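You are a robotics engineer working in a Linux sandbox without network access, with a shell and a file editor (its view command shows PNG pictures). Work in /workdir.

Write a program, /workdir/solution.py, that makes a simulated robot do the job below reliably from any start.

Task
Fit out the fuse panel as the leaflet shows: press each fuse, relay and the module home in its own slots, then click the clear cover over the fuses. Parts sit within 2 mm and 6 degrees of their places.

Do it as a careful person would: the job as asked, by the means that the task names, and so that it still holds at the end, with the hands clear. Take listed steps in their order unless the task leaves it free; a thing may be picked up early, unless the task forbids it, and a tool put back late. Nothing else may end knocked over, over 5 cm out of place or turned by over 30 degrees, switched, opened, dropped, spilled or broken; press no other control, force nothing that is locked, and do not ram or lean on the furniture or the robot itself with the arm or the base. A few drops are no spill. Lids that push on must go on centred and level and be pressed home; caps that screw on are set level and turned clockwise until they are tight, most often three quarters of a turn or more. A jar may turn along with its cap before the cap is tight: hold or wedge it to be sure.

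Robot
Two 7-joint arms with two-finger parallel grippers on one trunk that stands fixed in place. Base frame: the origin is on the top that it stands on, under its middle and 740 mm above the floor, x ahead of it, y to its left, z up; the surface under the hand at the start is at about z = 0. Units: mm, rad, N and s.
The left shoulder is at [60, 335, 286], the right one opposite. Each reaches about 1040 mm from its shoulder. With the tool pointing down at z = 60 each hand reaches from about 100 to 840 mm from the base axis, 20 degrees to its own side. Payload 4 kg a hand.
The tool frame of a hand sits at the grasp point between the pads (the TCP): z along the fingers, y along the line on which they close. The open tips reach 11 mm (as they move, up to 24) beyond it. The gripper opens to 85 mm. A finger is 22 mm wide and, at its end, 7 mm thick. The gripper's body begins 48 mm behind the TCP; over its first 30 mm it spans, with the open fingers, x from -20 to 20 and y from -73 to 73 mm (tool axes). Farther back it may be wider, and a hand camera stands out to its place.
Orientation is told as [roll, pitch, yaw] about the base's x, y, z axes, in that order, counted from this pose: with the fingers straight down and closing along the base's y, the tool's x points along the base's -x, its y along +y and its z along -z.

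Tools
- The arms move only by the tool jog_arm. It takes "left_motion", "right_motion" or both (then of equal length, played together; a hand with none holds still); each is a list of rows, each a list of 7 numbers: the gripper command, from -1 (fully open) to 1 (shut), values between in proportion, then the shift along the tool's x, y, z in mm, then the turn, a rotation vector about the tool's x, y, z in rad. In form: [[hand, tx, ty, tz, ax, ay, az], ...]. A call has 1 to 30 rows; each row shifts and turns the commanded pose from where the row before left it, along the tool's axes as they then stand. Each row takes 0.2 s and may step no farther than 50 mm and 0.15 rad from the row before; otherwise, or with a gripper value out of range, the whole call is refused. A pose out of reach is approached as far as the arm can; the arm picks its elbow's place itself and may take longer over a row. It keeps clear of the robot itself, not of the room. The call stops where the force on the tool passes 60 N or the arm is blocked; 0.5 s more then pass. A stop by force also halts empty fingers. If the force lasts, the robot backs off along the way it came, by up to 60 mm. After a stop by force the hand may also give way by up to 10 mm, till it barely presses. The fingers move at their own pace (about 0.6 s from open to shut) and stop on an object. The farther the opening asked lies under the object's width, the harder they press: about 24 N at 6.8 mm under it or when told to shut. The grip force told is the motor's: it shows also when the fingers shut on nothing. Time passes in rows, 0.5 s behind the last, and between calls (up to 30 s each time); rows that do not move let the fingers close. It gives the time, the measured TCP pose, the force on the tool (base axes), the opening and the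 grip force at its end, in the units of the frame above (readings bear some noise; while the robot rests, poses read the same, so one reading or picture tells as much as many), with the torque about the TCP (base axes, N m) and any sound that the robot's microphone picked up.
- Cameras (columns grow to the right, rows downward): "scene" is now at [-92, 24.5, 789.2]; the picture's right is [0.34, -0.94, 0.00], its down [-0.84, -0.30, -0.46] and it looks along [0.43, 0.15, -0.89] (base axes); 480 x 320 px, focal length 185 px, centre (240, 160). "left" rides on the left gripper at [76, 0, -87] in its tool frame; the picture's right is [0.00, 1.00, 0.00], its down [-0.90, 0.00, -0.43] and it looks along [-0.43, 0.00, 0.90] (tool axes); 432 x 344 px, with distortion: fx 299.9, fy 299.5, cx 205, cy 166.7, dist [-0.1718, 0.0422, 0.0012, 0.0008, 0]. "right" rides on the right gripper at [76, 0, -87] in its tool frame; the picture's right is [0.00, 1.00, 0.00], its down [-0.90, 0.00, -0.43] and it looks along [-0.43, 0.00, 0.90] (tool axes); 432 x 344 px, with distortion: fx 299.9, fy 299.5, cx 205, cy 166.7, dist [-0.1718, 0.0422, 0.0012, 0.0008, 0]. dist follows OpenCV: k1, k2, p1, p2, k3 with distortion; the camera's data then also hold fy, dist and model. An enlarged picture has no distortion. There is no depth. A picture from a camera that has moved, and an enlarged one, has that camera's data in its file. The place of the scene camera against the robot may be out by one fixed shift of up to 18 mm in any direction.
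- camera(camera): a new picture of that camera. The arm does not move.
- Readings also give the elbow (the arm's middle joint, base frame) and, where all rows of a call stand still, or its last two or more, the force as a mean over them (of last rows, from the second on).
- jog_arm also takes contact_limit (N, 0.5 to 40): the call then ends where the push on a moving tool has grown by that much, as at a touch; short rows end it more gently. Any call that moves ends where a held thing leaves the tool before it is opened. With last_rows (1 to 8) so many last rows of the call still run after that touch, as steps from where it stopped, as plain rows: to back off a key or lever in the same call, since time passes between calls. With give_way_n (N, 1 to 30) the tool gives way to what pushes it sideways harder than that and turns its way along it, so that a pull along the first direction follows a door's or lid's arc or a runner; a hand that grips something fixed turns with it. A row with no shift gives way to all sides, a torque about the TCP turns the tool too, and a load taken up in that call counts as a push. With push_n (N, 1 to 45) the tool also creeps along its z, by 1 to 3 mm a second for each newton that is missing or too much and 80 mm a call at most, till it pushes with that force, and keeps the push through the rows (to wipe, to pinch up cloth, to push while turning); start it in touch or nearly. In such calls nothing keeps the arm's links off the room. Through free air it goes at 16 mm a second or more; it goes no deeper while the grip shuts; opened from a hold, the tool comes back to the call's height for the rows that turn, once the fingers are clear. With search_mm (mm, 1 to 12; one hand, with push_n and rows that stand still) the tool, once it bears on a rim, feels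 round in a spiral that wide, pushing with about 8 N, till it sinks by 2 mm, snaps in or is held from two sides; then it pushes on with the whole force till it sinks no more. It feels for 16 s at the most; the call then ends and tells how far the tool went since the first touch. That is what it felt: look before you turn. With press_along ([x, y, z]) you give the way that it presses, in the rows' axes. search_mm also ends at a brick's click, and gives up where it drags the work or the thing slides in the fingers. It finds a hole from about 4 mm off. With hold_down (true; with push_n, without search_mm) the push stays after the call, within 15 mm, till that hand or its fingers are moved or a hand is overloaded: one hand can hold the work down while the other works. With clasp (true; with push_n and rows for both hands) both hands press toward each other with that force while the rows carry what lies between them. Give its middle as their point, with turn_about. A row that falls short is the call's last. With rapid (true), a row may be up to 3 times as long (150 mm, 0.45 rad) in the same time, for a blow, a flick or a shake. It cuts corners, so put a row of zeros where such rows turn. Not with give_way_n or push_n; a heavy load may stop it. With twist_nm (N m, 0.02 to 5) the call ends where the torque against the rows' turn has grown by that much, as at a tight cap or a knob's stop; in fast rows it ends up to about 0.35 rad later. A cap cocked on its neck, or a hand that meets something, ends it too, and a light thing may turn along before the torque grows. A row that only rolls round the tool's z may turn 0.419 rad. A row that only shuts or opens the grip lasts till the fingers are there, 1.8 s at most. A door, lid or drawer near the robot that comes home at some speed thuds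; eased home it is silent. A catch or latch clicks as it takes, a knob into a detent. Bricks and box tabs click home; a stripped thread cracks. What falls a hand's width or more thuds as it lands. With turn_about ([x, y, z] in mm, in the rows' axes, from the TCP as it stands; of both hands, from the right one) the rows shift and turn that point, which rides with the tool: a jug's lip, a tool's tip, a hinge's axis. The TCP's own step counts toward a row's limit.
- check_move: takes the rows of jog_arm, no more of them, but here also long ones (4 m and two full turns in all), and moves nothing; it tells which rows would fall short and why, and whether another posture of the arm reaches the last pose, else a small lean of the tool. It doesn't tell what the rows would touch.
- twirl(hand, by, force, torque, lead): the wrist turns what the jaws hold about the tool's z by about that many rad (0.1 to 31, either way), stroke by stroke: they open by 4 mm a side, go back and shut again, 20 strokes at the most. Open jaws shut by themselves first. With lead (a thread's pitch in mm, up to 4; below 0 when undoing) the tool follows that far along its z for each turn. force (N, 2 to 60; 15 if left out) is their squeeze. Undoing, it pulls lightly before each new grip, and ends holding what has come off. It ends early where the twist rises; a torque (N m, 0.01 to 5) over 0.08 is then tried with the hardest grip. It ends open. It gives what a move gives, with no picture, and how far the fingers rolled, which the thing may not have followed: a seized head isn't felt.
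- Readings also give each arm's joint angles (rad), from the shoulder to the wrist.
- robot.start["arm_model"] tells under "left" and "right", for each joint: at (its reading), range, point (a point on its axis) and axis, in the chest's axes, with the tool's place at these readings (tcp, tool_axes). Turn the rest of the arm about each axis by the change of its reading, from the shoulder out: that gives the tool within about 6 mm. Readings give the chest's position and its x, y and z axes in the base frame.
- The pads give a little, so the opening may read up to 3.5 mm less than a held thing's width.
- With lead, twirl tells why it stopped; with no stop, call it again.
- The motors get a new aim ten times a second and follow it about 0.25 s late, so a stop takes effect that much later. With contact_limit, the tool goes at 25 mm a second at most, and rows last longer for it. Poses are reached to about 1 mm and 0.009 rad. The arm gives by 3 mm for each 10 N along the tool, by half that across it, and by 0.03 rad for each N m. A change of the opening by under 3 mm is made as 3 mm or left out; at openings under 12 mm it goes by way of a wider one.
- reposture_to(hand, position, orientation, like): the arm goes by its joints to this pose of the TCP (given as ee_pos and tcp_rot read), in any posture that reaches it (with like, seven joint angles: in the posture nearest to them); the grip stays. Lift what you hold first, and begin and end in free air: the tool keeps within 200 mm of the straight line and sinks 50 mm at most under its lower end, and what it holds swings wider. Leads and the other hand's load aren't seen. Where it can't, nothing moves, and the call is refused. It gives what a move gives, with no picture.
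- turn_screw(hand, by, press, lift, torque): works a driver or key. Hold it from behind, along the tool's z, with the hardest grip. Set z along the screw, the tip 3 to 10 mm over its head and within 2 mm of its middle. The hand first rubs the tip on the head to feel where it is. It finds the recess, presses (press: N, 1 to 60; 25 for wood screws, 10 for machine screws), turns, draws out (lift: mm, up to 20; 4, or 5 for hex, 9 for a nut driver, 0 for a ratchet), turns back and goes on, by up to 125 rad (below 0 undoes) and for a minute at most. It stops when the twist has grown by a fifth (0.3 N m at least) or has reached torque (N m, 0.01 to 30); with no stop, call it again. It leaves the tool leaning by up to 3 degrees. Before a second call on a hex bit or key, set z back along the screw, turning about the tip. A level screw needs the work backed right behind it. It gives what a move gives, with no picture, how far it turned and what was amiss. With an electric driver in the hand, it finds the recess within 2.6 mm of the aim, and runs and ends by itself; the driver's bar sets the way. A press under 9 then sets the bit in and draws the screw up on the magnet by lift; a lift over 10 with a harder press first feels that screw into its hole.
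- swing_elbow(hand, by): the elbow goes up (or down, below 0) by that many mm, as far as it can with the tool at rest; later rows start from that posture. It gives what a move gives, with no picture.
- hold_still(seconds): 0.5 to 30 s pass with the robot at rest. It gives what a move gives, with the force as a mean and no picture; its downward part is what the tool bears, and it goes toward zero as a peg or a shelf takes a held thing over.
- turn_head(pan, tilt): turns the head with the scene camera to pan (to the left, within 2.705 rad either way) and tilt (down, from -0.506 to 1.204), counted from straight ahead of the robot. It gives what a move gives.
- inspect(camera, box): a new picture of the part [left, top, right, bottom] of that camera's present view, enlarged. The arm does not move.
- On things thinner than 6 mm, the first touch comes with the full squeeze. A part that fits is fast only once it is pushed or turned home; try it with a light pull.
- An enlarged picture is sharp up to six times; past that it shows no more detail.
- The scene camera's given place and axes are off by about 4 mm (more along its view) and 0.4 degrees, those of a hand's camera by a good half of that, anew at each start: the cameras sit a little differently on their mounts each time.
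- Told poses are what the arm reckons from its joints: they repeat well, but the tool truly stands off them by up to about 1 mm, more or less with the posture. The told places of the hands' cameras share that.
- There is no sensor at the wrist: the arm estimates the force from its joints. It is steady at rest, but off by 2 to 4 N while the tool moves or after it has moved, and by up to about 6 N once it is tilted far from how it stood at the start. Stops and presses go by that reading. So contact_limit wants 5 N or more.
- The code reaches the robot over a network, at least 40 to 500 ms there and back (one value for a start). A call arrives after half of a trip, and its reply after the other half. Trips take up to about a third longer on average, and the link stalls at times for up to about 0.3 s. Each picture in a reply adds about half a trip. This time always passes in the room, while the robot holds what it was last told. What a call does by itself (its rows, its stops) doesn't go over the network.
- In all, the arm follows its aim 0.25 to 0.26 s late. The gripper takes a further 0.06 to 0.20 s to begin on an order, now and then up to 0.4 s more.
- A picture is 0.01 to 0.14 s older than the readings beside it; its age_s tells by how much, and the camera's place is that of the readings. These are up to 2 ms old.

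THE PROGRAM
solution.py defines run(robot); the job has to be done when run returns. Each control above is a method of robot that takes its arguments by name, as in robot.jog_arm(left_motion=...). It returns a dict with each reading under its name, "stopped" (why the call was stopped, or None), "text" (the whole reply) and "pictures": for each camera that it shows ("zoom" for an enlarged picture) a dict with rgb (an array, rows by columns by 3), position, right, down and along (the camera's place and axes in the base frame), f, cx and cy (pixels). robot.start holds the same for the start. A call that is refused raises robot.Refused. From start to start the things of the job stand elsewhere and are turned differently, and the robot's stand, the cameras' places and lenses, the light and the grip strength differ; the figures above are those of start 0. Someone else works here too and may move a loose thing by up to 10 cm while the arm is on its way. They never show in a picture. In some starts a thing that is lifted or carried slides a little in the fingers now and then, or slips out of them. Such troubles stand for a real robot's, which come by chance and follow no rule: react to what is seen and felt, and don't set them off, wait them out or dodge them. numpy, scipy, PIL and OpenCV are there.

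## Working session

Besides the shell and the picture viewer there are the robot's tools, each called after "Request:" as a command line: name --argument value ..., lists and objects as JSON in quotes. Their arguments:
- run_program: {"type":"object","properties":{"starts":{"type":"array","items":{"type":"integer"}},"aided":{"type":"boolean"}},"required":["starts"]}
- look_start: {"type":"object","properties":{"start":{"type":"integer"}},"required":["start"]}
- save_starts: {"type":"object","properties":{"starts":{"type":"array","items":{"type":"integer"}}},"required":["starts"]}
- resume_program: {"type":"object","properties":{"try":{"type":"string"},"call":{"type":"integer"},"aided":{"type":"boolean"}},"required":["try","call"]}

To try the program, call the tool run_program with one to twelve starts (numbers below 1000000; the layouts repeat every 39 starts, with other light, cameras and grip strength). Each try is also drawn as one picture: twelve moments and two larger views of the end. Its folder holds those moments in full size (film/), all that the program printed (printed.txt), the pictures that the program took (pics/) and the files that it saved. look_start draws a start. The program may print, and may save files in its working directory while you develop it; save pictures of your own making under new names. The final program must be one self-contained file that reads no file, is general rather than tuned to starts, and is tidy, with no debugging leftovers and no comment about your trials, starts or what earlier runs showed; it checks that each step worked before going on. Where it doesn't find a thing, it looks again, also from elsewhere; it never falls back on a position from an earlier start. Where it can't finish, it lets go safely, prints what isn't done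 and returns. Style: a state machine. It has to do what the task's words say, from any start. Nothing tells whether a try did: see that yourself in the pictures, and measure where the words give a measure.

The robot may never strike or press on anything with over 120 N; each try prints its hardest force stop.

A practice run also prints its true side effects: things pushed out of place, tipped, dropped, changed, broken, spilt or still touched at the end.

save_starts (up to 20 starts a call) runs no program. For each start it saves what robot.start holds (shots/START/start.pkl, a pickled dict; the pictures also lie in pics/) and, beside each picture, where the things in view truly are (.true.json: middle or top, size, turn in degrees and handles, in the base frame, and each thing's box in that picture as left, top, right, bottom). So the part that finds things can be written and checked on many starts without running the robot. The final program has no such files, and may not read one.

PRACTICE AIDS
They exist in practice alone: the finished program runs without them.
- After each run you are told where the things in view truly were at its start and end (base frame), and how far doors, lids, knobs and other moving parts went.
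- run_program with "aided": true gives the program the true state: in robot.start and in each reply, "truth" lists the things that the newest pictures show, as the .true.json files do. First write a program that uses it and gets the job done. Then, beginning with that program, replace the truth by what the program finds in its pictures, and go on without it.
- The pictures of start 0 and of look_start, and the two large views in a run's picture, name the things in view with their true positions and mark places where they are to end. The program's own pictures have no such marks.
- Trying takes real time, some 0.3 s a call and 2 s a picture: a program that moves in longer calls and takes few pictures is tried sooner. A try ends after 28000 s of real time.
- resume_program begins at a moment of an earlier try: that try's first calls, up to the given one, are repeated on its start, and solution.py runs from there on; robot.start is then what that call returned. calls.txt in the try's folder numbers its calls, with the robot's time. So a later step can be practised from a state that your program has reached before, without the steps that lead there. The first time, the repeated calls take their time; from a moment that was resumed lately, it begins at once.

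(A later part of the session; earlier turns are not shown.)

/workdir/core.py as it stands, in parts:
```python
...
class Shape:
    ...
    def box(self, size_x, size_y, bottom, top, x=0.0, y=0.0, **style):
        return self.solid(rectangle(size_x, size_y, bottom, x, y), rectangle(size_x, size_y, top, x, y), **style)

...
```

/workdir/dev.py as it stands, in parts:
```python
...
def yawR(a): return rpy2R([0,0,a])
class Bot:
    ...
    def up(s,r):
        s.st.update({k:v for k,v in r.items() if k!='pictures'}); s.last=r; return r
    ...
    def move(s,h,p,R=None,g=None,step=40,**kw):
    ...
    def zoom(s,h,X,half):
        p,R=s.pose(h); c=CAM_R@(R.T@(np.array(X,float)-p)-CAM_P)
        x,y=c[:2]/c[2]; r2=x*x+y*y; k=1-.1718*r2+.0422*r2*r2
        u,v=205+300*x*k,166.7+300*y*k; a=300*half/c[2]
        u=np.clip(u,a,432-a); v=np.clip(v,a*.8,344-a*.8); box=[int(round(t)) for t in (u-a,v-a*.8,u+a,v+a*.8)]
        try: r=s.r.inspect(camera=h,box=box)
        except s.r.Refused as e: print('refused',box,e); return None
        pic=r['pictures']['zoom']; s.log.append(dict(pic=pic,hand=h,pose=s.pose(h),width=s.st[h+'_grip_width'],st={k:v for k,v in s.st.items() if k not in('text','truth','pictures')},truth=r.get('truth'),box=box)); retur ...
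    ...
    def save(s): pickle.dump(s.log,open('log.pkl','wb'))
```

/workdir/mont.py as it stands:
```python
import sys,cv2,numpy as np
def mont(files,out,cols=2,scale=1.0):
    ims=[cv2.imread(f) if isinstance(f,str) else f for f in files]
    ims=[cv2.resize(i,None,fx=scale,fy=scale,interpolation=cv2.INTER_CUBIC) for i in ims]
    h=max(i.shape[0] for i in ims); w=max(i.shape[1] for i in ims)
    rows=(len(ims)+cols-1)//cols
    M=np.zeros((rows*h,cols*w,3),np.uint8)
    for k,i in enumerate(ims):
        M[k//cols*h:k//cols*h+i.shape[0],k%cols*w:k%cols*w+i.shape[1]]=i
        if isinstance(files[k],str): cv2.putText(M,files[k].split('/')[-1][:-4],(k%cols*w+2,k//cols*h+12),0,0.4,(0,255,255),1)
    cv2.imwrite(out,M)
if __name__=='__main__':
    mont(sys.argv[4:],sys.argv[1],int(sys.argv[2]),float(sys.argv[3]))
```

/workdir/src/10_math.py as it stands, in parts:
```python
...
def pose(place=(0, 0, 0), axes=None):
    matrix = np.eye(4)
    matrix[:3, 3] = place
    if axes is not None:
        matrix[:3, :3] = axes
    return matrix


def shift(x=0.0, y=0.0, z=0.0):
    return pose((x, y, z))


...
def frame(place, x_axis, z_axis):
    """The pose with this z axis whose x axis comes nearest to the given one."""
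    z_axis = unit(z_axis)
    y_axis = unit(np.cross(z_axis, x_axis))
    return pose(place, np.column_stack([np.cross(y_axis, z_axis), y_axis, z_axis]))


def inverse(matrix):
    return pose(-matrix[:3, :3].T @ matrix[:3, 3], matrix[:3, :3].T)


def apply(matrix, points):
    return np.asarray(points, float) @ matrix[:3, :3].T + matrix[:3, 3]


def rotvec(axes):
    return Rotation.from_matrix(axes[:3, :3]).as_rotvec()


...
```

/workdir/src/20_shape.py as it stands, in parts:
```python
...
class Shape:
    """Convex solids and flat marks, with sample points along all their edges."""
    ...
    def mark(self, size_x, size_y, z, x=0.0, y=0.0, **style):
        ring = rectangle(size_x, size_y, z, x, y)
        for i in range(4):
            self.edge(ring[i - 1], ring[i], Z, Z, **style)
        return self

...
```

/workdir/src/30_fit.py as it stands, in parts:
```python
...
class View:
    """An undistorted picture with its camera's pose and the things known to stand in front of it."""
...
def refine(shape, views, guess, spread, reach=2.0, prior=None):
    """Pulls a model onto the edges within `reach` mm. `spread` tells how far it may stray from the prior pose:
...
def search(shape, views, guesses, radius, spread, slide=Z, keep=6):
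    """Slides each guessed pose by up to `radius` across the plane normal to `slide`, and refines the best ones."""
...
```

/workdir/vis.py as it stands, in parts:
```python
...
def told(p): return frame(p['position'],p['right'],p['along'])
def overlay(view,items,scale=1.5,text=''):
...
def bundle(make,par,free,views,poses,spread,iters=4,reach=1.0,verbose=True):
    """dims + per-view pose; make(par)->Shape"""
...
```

View /workdir/v/a.png

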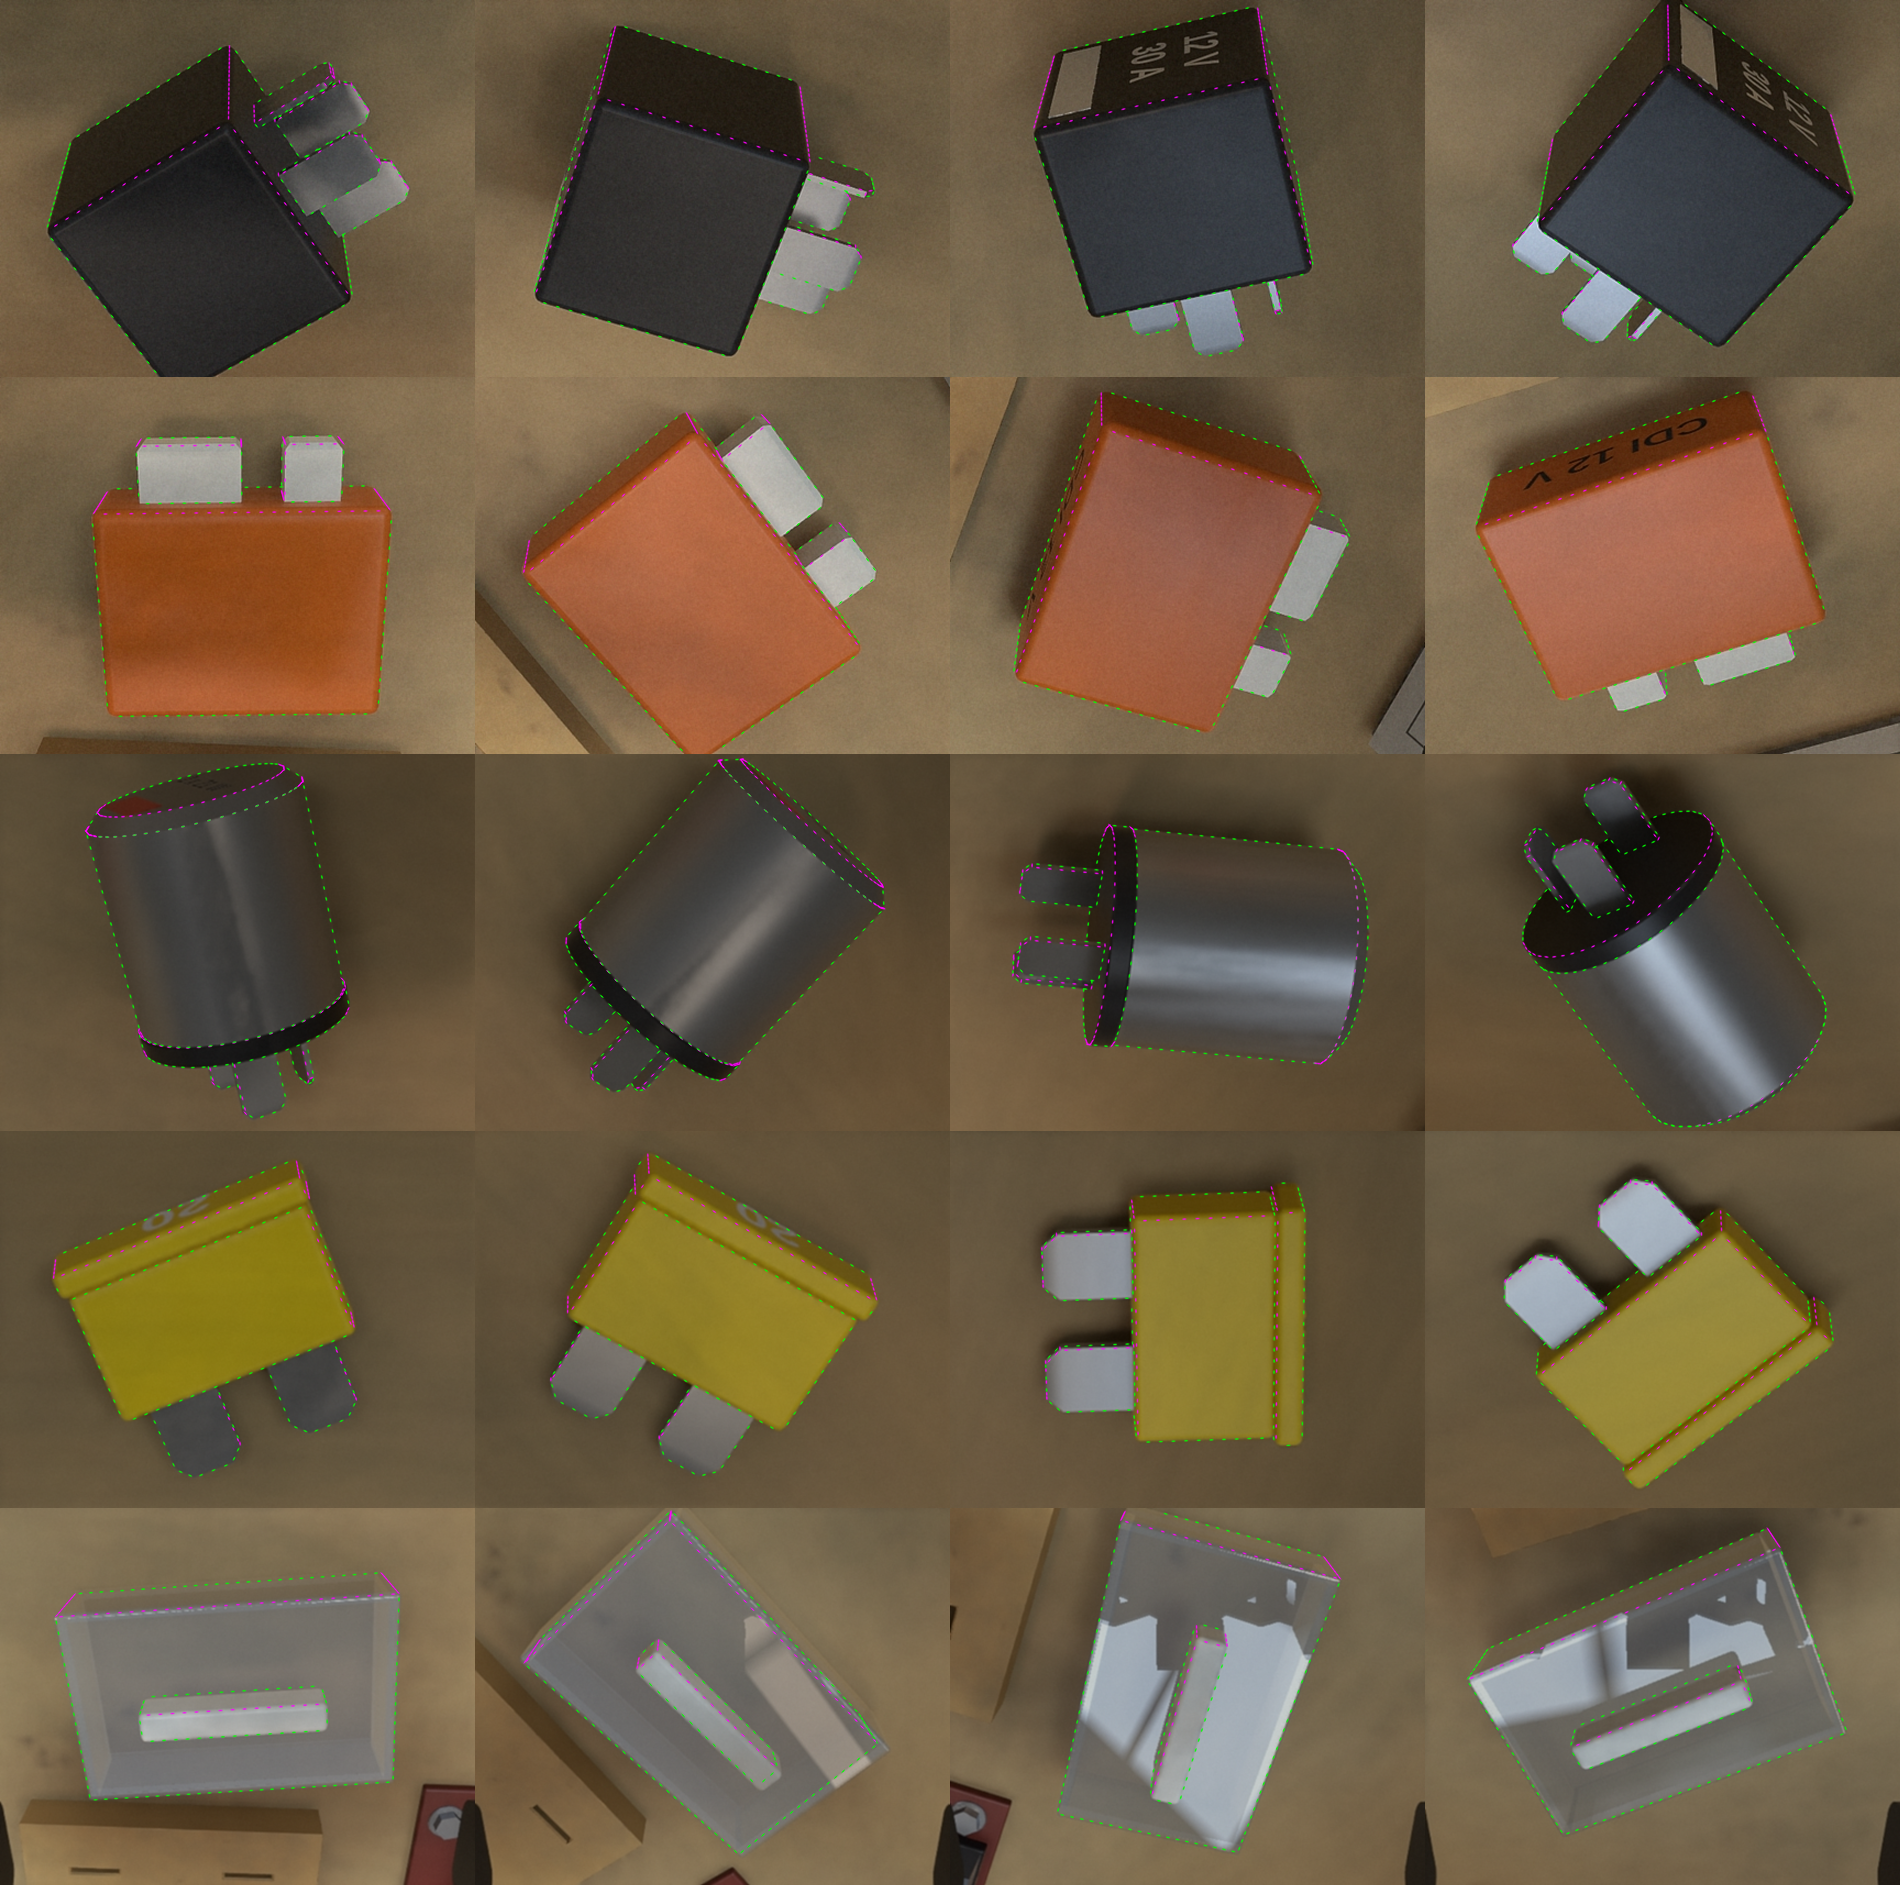

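```bash
cd /workdir
cat > t2.py <<'E'
from vis import *
L=pickle.load(open('runs/004_start0/log.pkl','rb'))[:9]+pickle.load(open('runs/007_start0/log.pkl','rb'))[6:]
def pads(l):
    w=l.get('width',85); s=Shape(50)
    for k in(-1,1): s.box(24,20,-45,24,y=k*(w/2+9))
    return s,pose(*l['pose'])
V=[View(l['pic'],told(l['pic']),[pads(l)]) for l in L]
def panel(p):
    s=Shape(2.).box(120,190,p['pz'],22).box(p['bx'],p['by'],22,p['bz'],x=p['cx'],y=p['cy'],radius=.3).box(p['px'],p['py'],0,p['pz'],radius=1.,weight=.3)
    a,b=p['a'],p['b']
    for Yk in('y1','y2','y3'):
        for x,y,u,v in((0,p['sy'],a,b),(0,-p['sy'],a,b),(p['nx'],0,a,b),(8,0,b,a)): s.mark(u,v,22,p['rx']+x,p[Yk]+y)
    for x,y,u,v in((-2,p['fy'],a,b),(-2,-p['fy'],a,b),(7,0,b,a)): s.mark(u,v,22,p['fx']+x,p['y4']+y)
    s.mark(p['mt'],p['m1'],22,p['mx'],p['my']+10).mark(p['mt'],p['m2'],22,p['mx'],p['my']+p['ms'])
    for x in('x5','x6'):
        for y in('y5','y6','y7'):
            for k in(-1,1): s.mark(p['fa'],p['fb'],p['bz'],p[x],p[y]+k*4.65)
    return s
par=dict(pz=4,bx=49.3,by=81,bz=28,cx=-28.6,cy=45,px=126,py=226,a=8.7,b=3.3,y1=71,y2=25.5,y3=-20,y4=-69.5,sy=8.5,nx=-8.5,rx=32.5,fx=32.5,fy=7.5,mt=12.8,m1=22.5,m2=13.5,mx=-24.6,my=-55.3,ms=-14,x5=-39.4,x6=-13.7,y5=18,y6=45,y7=72,fa=3.6,fb=8)
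S=panel(par); F=[search(S,[v],[shift(274,136,0)],4,[3,3,2,.01,.01,.01])[0] for v in V]
keep=[i for i,f in enumerate(F) if f.score>.3 and i!=5]; print([(apply(f.pose,[0,0,22]),round(f.score,2)) for f in F])
V=[V[i] for i in keep]
par,W=bundle(panel,par,list(par),V,[F[i].pose for i in keep],[2,2,2,.005,.005,.005],6,1.2)
print(np.array([np.r_[apply(w,[0,0,22]),rotvec(w)*1000] for w in W]).T)
M=pickle.load(open('runs/007_start0/log.pkl','rb'))[:6]
mont([overlay(V[i],[(panel(par),W[i])],1.2) for i in (0,1,5)]+[cv2.resize(m['pic']['rgb'][...,::-1],None,fx=1.2,fy=1.2) for m in (M[0],M[2],M[4])],'v/a.png',3)
E
python3 t2.py 2>&1 | sed 's/np.float64//g; s/array//g'
```

```text
[(([273.89, 136.59,  22.1 ]), (0.77)), (([273.89, 136.89,  23.3 ]), (0.8)), (([273.67, 137.51,  22.4 ]), (0.72)), (([273.84, 137.02,  21.42]), (0.63)), (([273.9 , 137.97,  19.75]), (0.58)), (([272.76, 137.06,  20.21]), (0.67)), (([273.63, 136.63,  21.61]), (0.8)), (([272.97, 135.96,  23.19]), (0.72)), (([274.42, 136.27,  21.57]), (0.74)), (([273.04, 136.53,  20.76]), (0.69)), (([272.78, 136.7 ,  23.05]), (0.66)), (([272.41, 132.71,  15.6 ]), (0.42)), (([272.85, 136.84,  22.15]), (0.62)), (([273.86, 135.04,  17.31]), (0.74)), (([273.37, 138.62,  21.67]), (0.67)), (([273.83, 138.22,  23.03]), (0.58)), (([271.95, 137.46,  18.8 ]), (0.64)), (([274.13, 138.64,  23.48]), (0.67)), (([273.85, 138.98,  22.6 ]), (0.74))]
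{'pz': (3.82, 0.07), 'bx': (50.27, 0.05), 'by': (81.73, 0.06), 'bz': (28.58, 0.05), 'cx': (-29.03, 0.03), 'cy': (44.44, 0.05), 'px': (126.84, 0.08), 'py': (225.85, 0.16), 'a': (8.93, 0.04), 'b': (3.41, 0.03), 'y1': (71.23, 0.05), 'y2': (25.5, 0.06), 'y3': (-20.09, 0.07), 'y4': (-69.52, 0.05), 'sy': (8.34, 0.02), 'nx': (-8.43, 0.04), 'rx': (32.91, 0.04), 'fx': (32.98, 0.07), 'fy': (7.42, 0.04), 'mt': (12.55, 0.07), 'm1': (21.55, 0.09), 'm2': (12.69, 0.1), 'mx': (-24.8, 0.06), 'my': (-55.7, 0.08), 'ms': (-13.81, 0.07), 'x5': (-39.82, 0.03), 'x6': (-13.89, 0.04), 'y5': (17.65, 0.06), 'y6': (44.5, 0.06), 'y7': (71.29, 0.05), 'fa': (3.52, 0.03), 'fb': (7.99, 0.04)} [0.82 0.91 0.9  0.86 0.64 0.86 0.87 0.79 0.79 0.87 0.49 0.88 0.84 0.72 0.79 0.71 0.77 0.82]
[[273.99 274.15 273.65 273.74 274.15 273.77 274.26 274.91 272.92 272.81 272.1  272.66 273.28 273.17 273.09 273.43 273.33 273.42]
 [136.81 137.31 137.32 137.28 138.75 136.63 136.86 135.98 136.58 137.2  132.74 137.08 135.73 138.85 138.95 138.04 138.88 139.07]
 [ 20.83  20.98  20.88  21.59  21.68  21.49  21.25  20.88  20.47  21.99  14.39  21.97  18.56  21.55  21.46  21.09  21.95  22.54]
 [  3.96   6.39   0.02   4.83   5.12   3.01   2.74   0.5   -4.78   0.67  34.17  -0.81 -17.81  -1.59   2.4    4.76  -6.6   -3.81]
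 [  4.8  -17.98  -0.13  23.12  -5.25  12.67  10.04   3.36   4.23 -25.81  41.38  24.03   6.59 -15.12 -21.86  -8.25  -0.69   2.87]
 [ -1.    -2.62  -2.55  -3.66  -2.05  -0.66  -0.08  -2.03  -1.43  -0.16  -7.82  -2.24  -7.9    0.21  -4.34  -6.35   0.29  -2.23]]
```

View /workdir/v/a.png

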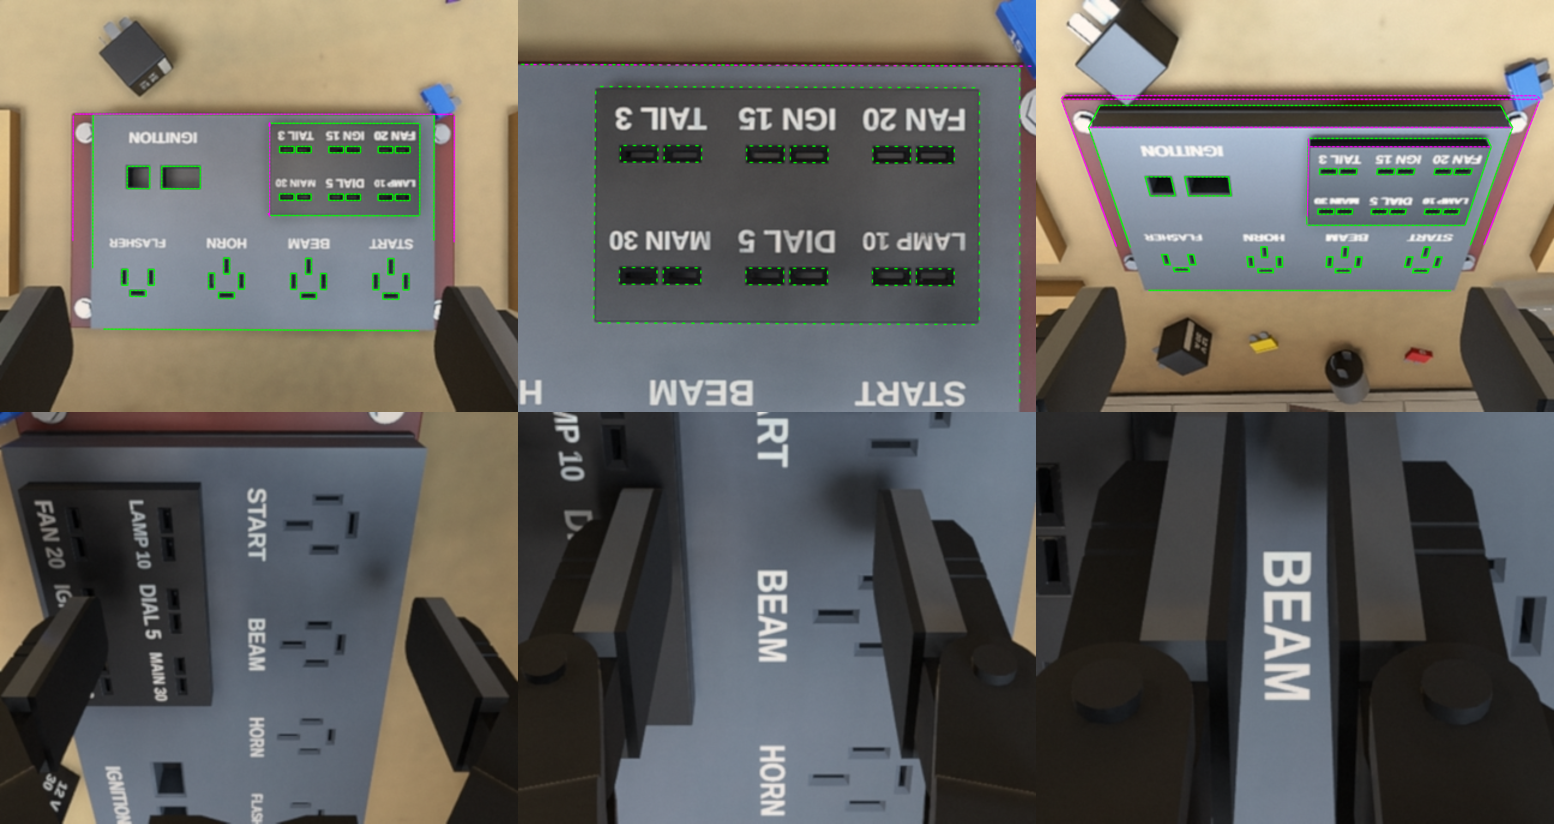

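```bash
cd /workdir; cat > solution.py <<'E'
import sys,os,time; sys.path.insert(0,'/workdir')
from dev import *
def run(robot):
    b=Bot(robot); b.verbose=False
    b.move('right',[380,-300,300],yawR(-1.5))
    b.move('left',[380,300,300],yawR(-1.57))
    def tag(t): b.log[-1]['tag']=t
    for h,sg in (('left',1),('right',-1)):
        for az in (-1.57,-2.4,-3.14,-3.9,-4.7):
            for X in ([245,180,28],[295,95,22]):
                b.move(h,[X[0],X[1],75],yawR(az)) if False else None
                p,R=b.pose(h)
                if abs(Rot.from_matrix(R.T@yawR(az)).magnitude())>.1: b.move(h,[290,135,110],yawR(az))
                b.move(h,[X[0],X[1],85],yawR(az)); b.zoom(h,X,62); tag('panel')
        b.move(h,[290,135,150],yawR(-3.14)); b.move(h,[330,sg*100+100,150],yawR(-1.57))
        b.move(h,[130,sg*100+30,150],yawR(-1.57)) if h=='left' and False else None
        for w in (85,60,40,28,19,12,5):
            b.up(robot.jog_arm(**{h+'_motion':[[1-2*w/85,0,0,0,0,0,0]]})); p,R=b.pose(h); b.zoom(h,p+R[:,2]*2+R[:,0]*8,w/2+18); tag('pad')
        b.grip[h]=-1
        if h=='left':
            b.move(h,[245,180,75],yawR(-1.57))
            for d in ([0,0,0],[.3,0,0],[.3,0,0],[.3,0,0],[-.3,0,0],[-.3,0,0],[0,.5,0],[0,.5,0],[0,-.5,0],[0,-.5,0],[0,0,5],[0,0,5],[0,0,-5],[0,0,-5],[2,0,0],[-2,0,0]):
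                b.up(robot.jog_arm(left_motion=[[-1]+d+[0,0,0]])); b.zoom(h,[245,180,28],42); tag('step'); b.log[-1]['d']=d
        b.move(h,[380,sg*300,300],yawR(-1.57))
    b.save()
E
```

```text
(no output)
```

Request:
run_program --starts '[0,1,8,10]' --aided true

```text
start 0: the program ran to its end; ended at 99 s after 117 calls; force stops 0; side effects: none; picture: runs/009_start0/film.png
truly, at the start (base frame, mm): red fuse middle [446.0, 232.0, 2.0], turned -110.0 degrees; orange fuse middle [389.0, 449.0, 2.0], turned 73.0 degrees; green fuse middle [323.0, 419.0, 2.0], turned -74.0 degrees; yellow fuse middle [423.0, 109.0, 2.0], turned 114.0 degrees; black relay middle [415.0, 49.0, 14.0], turned -55.0 degrees; blue relay middle [318.0, -171.0, 14.0], turned -49.0 degrees; black relay middle [177.0, 62.0, 14.0], turned -139.0 degrees; flasher relay middle [450.0, 175.0, 15.0], turned -73.0 degrees; ignition module middle [449.0, -54.0, 12.0], turned -87.0 degrees; fuse cover middle [375.0, 315.0, 18.0], turned -84.0 degrees; ignition holder middle [377.0, -52.0, 7.0], turned -90.0 degrees; fuse panel leaflet middle [599.0, 131.0, 133.0], turned -88.0 degrees; relay holder middle [264.0, -62.0, 7.0], turned -90.0 degrees; input shaft middle [442.0, -325.0, 59.0], turned -90.0 degrees; red banded input gear middle [312.0, -252.0, 10.0], turned -90.0 degrees; yellow banded input gear middle [357.0, -317.0, 10.0], turned -90.0 degrees
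truly, at the end (base frame, mm): red fuse middle [446.0, 232.0, 2.0], turned -110.0 degrees; orange fuse middle [389.0, 449.0, 2.0], turned 73.0 degrees; green fuse middle [323.0, 419.0, 2.0], turned -74.0 degrees; yellow fuse middle [423.0, 109.0, 2.0], turned 114.0 degrees; black relay middle [415.0, 49.0, 14.0], turned -55.0 degrees; blue relay middle [318.0, -171.0, 14.0], turned -49.0 degrees; black relay middle [177.0, 62.0, 14.0], turned -139.0 degrees; flasher relay middle [450.0, 175.0, 15.0], turned -73.0 degrees; ignition module middle [449.0, -54.0, 12.0], turned -87.0 degrees; fuse cover middle [375.0, 315.0, 18.0], turned -84.0 degrees; input shaft middle [442.0, -325.0, 59.0], turned -90.0 degrees; output shaft middle [442.0, -379.0, 59.0], turned -90.0 degrees; yellow banded input gear middle [357.0, -317.0, 10.0], turned -90.0 degrees; shaft block middle [442.0, -352.0, 12.0], turned -90.0 degrees; red banded input gear middle [312.0, -252.0, 10.0], turned -90.0 degrees; ball bearing middle [347.0, -397.0, 5.0], turned -90.0 degrees

start 1: the program ran to its end; ended at 117 s after 117 calls; force stops 0; side effects: none; picture: runs/009_start1/film.png
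truly, at the start (base frame, mm): red fuse middle [372.0, 97.0, 2.0], turned -154.0 degrees; orange fuse middle [385.0, 243.0, 2.0], turned -85.0 degrees; blue fuse middle [348.0, 468.0, 2.0], turned -121.0 degrees; purple fuse middle [423.0, 159.0, 2.0], turned -137.0 degrees; black relay middle [174.0, 266.0, 14.0], turned -60.0 degrees; blue relay middle [413.0, 45.0, 14.0], turned 172.0 degrees; black relay middle [271.0, -167.0, 14.0], turned 115.0 degrees; flasher relay middle [508.0, -54.0, 15.0], turned 127.0 degrees; ignition module middle [380.0, 315.0, 12.0], turned -96.0 degrees; fuse cover middle [24.0, 214.0, 18.0], turned -90.0 degrees; ignition holder middle [377.0, -52.0, 7.0], turned -90.0 degrees; relay holder middle [264.0, -62.0, 7.0], turned -90.0 degrees; fuse panel leaflet middle [589.0, 201.0, 133.0], turned -89.0 degrees; fuse holder middle [268.0, 333.0, 7.0], turned -90.0 degrees; red banded input gear middle [312.0, -252.0, 10.0], turned -90.0 degrees; input shaft middle [442.0, -325.0, 59.0], turned -90.0 degrees
truly, at the end (base frame, mm): orange fuse middle [385.0, 243.0, 2.0], turned -85.0 degrees; blue fuse middle [348.0, 468.0, 2.0], turned -121.0 degrees; black relay middle [174.0, 266.0, 14.0], turned -60.0 degrees; blue relay middle [413.0, 45.0, 14.0], turned 172.0 degrees; black relay middle [271.0, -167.0, 14.0], turned 115.0 degrees; flasher relay middle [508.0, -54.0, 15.0], turned 127.0 degrees; ignition module middle [380.0, 315.0, 12.0], turned -96.0 degrees; fuse cover middle [24.0, 214.0, 18.0], turned -90.0 degrees; input shaft middle [442.0, -325.0, 59.0], turned -90.0 degrees; output shaft middle [442.0, -379.0, 59.0], turned -90.0 degrees; yellow banded input gear middle [357.0, -317.0, 10.0], turned -90.0 degrees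; shaft block middle [442.0, -352.0, 12.0], turned -90.0 degrees; red banded input gear middle [312.0, -252.0, 10.0], turned -90.0 degrees; ball bearing middle [347.0, -397.0, 5.0], turned -90.0 degrees; fuse panel leaflet middle [589.0, 201.0, 133.0], turned -89.0 degrees; blue banded input gear middle [267.0, -322.0, 10.0], turned -90.0 degrees

start 8: the program ran to its end; ended at 129 s after 117 calls; force stops 0; side effects: none; picture: runs/009_start8/film.png
truly, at the start (base frame, mm): red fuse middle [418.0, 131.0, 2.0], turned 73.0 degrees; black relay middle [445.0, -44.0, 14.0], turned -128.0 degrees; blue relay middle [227.0, -163.0, 14.0], turned -147.0 degrees; black relay middle [286.0, -169.0, 14.0], turned -114.0 degrees; flasher relay middle [418.0, 55.0, 15.0], turned -141.0 degrees; ignition module middle [445.0, 211.0, 12.0], turned 54.0 degrees; fuse cover middle [428.0, 314.0, 18.0], turned 146.0 degrees; ignition holder middle [377.0, -52.0, 7.0], turned -90.0 degrees; relay holder middle [264.0, -62.0, 7.0], turned -90.0 degrees; fuse panel leaflet middle [612.0, 98.0, 133.0], turned -94.0 degrees; fuse holder middle [268.0, 333.0, 7.0], turned -90.0 degrees; red banded input gear middle [312.0, -252.0, 10.0], turned -90.0 degrees; input shaft middle [442.0, -325.0, 59.0], turned -90.0 degrees; yellow banded input gear middle [357.0, -317.0, 10.0], turned -90.0 degrees
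truly, at the end (base frame, mm): red fuse middle [418.0, 131.0, 2.0], turned 73.0 degrees; black relay middle [445.0, -44.0, 14.0], turned -128.0 degrees; blue relay middle [227.0, -163.0, 14.0], turned -147.0 degrees; black relay middle [286.0, -169.0, 14.0], turned -114.0 degrees; flasher relay middle [418.0, 55.0, 15.0], turned -141.0 degrees; ignition module middle [445.0, 211.0, 12.0], turned 54.0 degrees; fuse cover middle [428.0, 314.0, 18.0], turned 146.0 degrees; input shaft middle [442.0, -325.0, 59.0], turned -90.0 degrees; output shaft middle [442.0, -379.0, 59.0], turned -90.0 degrees; yellow banded input gear middle [357.0, -317.0, 10.0], turned -90.0 degrees; shaft block middle [442.0, -352.0, 12.0], turned -90.0 degrees; red banded input gear middle [312.0, -252.0, 10.0], turned -90.0 degrees; ball bearing middle [347.0, -397.0, 5.0], turned -90.0 degrees; blue banded input gear middle [267.0, -322.0, 10.0], turned -90.0 degrees; fuse holder middle [268.0, 333.0, 7.0], turned -90.0 degrees; ball bearing middle [272.0, -397.0, 5.0], turned -90.0 degrees

start 10: the program ran to its end; ended at 115 s after 117 calls; force stops 0; side effects: none; picture: runs/009_start10/film.png
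truly, at the start (base frame, mm): yellow fuse middle [387.0, 340.0, 2.0], turned 65.0 degrees; black relay middle [135.0, -67.0, 14.0], turned -107.0 degrees; blue relay middle [365.0, -175.0, 14.0], turned -68.0 degrees; black relay middle [134.0, -173.0, 14.0], turned -87.0 degrees; flasher relay middle [413.0, 37.0, 15.0], turned -74.0 degrees; ignition module middle [441.0, 127.0, 12.0], turned -41.0 degrees; fuse cover middle [389.0, 229.0, 18.0], turned -165.0 degrees; ignition holder middle [377.0, -52.0, 7.0], turned -90.0 degrees; relay holder middle [264.0, -62.0, 7.0], turned -90.0 degrees; fuse panel leaflet middle [612.0, 233.0, 133.0], turned -86.0 degrees; red banded input gear middle [312.0, -252.0, 10.0], turned -90.0 degrees; input shaft middle [442.0, -325.0, 59.0], turned -90.0 degrees; yellow banded input gear middle [357.0, -317.0, 10.0], turned -90.0 degrees; fuse holder middle [268.0, 333.0, 7.0], turned -90.0 degrees; output shaft middle [442.0, -379.0, 59.0], turned -90.0 degrees; blue banded input gear middle [267.0, -322.0, 10.0], turned -90.0 degrees
truly, at the end (base frame, mm): yellow fuse middle [387.0, 340.0, 2.0], turned 65.0 degrees; black relay middle [135.0, -67.0, 14.0], turned -107.0 degrees; blue relay middle [365.0, -175.0, 14.0], turned -68.0 degrees; black relay middle [134.0, -173.0, 14.0], turned -87.0 degrees; flasher relay middle [413.0, 37.0, 15.0], turned -74.0 degrees; ignition module middle [441.0, 127.0, 12.0], turned -41.0 degrees; fuse cover middle [389.0, 229.0, 18.0], turned -165.0 degrees; input shaft middle [442.0, -325.0, 59.0], turned -90.0 degrees; output shaft middle [442.0, -379.0, 59.0], turned -90.0 degrees; yellow banded input gear middle [357.0, -317.0, 10.0], turned -90.0 degrees; shaft block middle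 [442.0, -352.0, 12.0], turned -90.0 degrees; red banded input gear middle [312.0, -252.0, 10.0], turned -90.0 degrees; ball bearing middle [347.0, -397.0, 5.0], turned -90.0 degrees; fuse holder middle [268.0, 333.0, 7.0], turned -90.0 degrees; blue banded input gear middle [267.0, -322.0, 10.0], turned -90.0 degrees; fuse panel leaflet middle [612.0, 233.0, 133.0], turned -86.0 degrees
```

```bash
cd /workdir
cat > t3.py <<'E'
from vis import *
NOM=pose([76,0,-87],np.array([[0,1,0],[-.9027,0,-.4302],[-.4302,0,.9027]]).T); NOM=frame(NOM[:3,3],NOM[:3,0],NOM[:3,2])
def pads(l):
    w=l.get('width',85); s=Shape(50)
    for k in(-1,1): s.box(24,20,-45,24,y=k*(w/2+9))
    return s,pose(*l['pose'])
def panel(p):
    s=Shape(2.).box(p['tx'],p['ty'],14,22).box(p['bx'],p['by'],22,p['bz'],x=p['cx'],y=p['cy'])
    a,b=p['a'],p['b']
    for Yk in('y1','y2','y3'):
        for x,y,u,v in((0,p['sy'],a,b),(0,-p['sy'],a,b),(p['nx'],0,a,b),(8,0,b,a)): s.mark(u,v,22,p['rx']+x,p[Yk]+y)
    for x,y,u,v in((-2,p['fy'],a,b),(-2,-p['fy'],a,b),(7,0,b,a)): s.mark(u,v,22,p['fx']+x,p['y4']+y)
    s.mark(p['mt'],p['m1'],22,p['mx'],p['my']+10).mark(p['mt'],p['m2'],22,p['mx'],p['my']+p['ms'])
    for x in('x5','x6'):
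        for y in('y5','y6','y7'):
            for k in(-1,1): s.mark(p['fa'],p['fb'],p['bz'],p[x],p[y]+k*4.65)
    s.samples[np.abs(s.samples[:,2]-14)<7.5,14]=0
    return s
par=dict(tx=120,ty=190,bx=50.2,by=81.7,bz=28.5,cx=-29,cy=44.5,a=8.9,b=3.4,y1=71.2,y2=25.5,y3=-20.1,y4=-69.5,sy=8.35,nx=-8.4,rx=33,fx=33,fy=7.4,mt=12.6,m1=22,m2=13,mx=-24.8,my=-55.7,ms=-14,x5=-39.8,x6=-13.9,y5=17.65,y6=44.5,y7=71.3,fa=3.5,fb=8)
if __name__=='__main__':
  for s in(0,1):
    L=[l for l in pickle.load(open(f'runs/009_start{s}/log.pkl','rb')) if l['tag']=='step']
    S=panel(par); w0=search(S,[View(L[0]['pic'],told(L[0]['pic']),[pads(L[0])])],[shift(274,136,0)],4,[3,3,2,.002,.002,.01])[0].pose
    T0=told(L[0]['pic'])@inverse(NOM); c=np.zeros(3)
    for l in L[:16 if s==0 else 7]:
        v=View(l['pic'],told(l['pic']),[pads(l)]); f=refine(S,[v],w0,[2,2,2,.0005,.0005,.003],1.5); c+=l['d']
        T=told(l['pic'])@inverse(NOM)
        print(c,'jog',apply(inverse(T0),l['pose'][0]),'pic',apply(inverse(T0),T[:3,3]),'panel shift',T0[:3,:3].T@(apply(f.pose,[-29,44,28])-apply(w0,[-29,44,28])))
E
python3 t3.py
```

```text
[0. 0. 0.] jog [0.72 0.38 0.08] pic [0. 0. 0.] panel shift [-0.12  0.02  0.16]
[0.3 0.  0. ] jog [0.72 0.48 0.08] pic [-0.    0.12 -0.1 ] panel shift [-0.1   0.13  0.07]
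[0.6 0.  0. ] jog [0.72 0.48 0.08] pic [-0.    0.01 -0.1 ] panel shift [-0.12  0.04  0.06]
[0.9 0.  0. ] jog [0.72 0.48 0.08] pic [-0.    0.01 -0.1 ] panel shift [-0.11  0.03  0.08]
[0.6 0.  0. ] jog [0.72 0.48 0.08] pic [ 0.11  0.01 -0.09] panel shift [-0.02  0.04  0.1 ]
[0.3 0.  0. ] jog [0.72 0.48 0.08] pic [-0.    0.01 -0.1 ] panel shift [-0.11  0.03  0.07]
[0.3 0.5 0. ] jog [0.72 0.38 0.08] pic [ 0.    0.01 -0.1 ] panel shift [-0.13  0.03  0.09]
[0.3 1.  0. ] jog [1.02 1.38 0.08] pic [0.2  1.13 0.11] panel shift [-0.23  0.18  0.26]
[0.3 0.5 0. ] jog [1.02 1.28 0.08] pic [0.22 1.12 0.12] panel shift [-0.23  0.23  0.28]
[0.3 0.  0. ] jog [0.52 0.38 0.17] pic [ 0.03 -0.07  0.03] panel shift [-0.07  0.02  0.16]
[0.3 0.  5. ] jog [0.6  0.78 4.38] pic [-0.13  0.58  5.2 ] panel shift [0.01 0.02 0.87]
[ 0.3  0.  10. ] jog [0.28 0.67 9.87] pic [-0.13  0.35  9.51] panel shift [-0.07  0.19  0.16]
[0.3 0.  5. ] jog [0.5  0.58 4.67] pic [0.05 0.12 4.77] panel shift [-0.2  -0.02  0.31]
[0.3 0.  0. ] jog [ 0.92 -0.02 -0.12] pic [ 0.22 -0.37 -0.18] panel shift [-0.19  0.17  0.2 ]
[2.3 0.  0. ] jog [ 2.32  0.49 -0.02] pic [ 1.49  0.1  -0.  ] panel shift [-0.26 -0.02  0.24]
[0.3 0.  0. ] jog [ 0.42  0.28 -0.03] pic [-0.39 -0.27 -0.4 ] panel shift [-0.37  0.04 -0.03]
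[0. 0. 0.] jog [ 0.08 -0.77 -0.07] pic [0. 0. 0.] panel shift [ 0.04  0.   -0.02]
[0.3 0.  0. ] jog [ 0.08 -0.87 -0.07] pic [ 0.   -0.01  0.  ] panel shift [-0.06  0.01 -0.04]
[0.6 0.  0. ] jog [ 0.08 -0.87 -0.07] pic [ 0.   -0.01  0.  ] panel shift [-0.06  0.   -0.04]
[0.9 0.  0. ] jog [ 0.08 -0.87 -0.07] pic [ 0.   -0.01  0.  ] panel shift [-0.02  0.   -0.04]
[0.6 0.  0. ] jog [ 0.08 -0.87 -0.07] pic [ 0.   -0.01  0.  ] panel shift [-0.04  0.01 -0.04]
[0.3 0.  0. ] jog [ 0.08 -0.87 -0.07] pic [ 0.   -0.01  0.  ] panel shift [-0.04  0.   -0.04]
[0.3 0.5 0. ] jog [ 0.08 -0.87 -0.07] pic [ 0.   -0.01  0.  ] panel shift [-0.05 -0.   -0.02]
```

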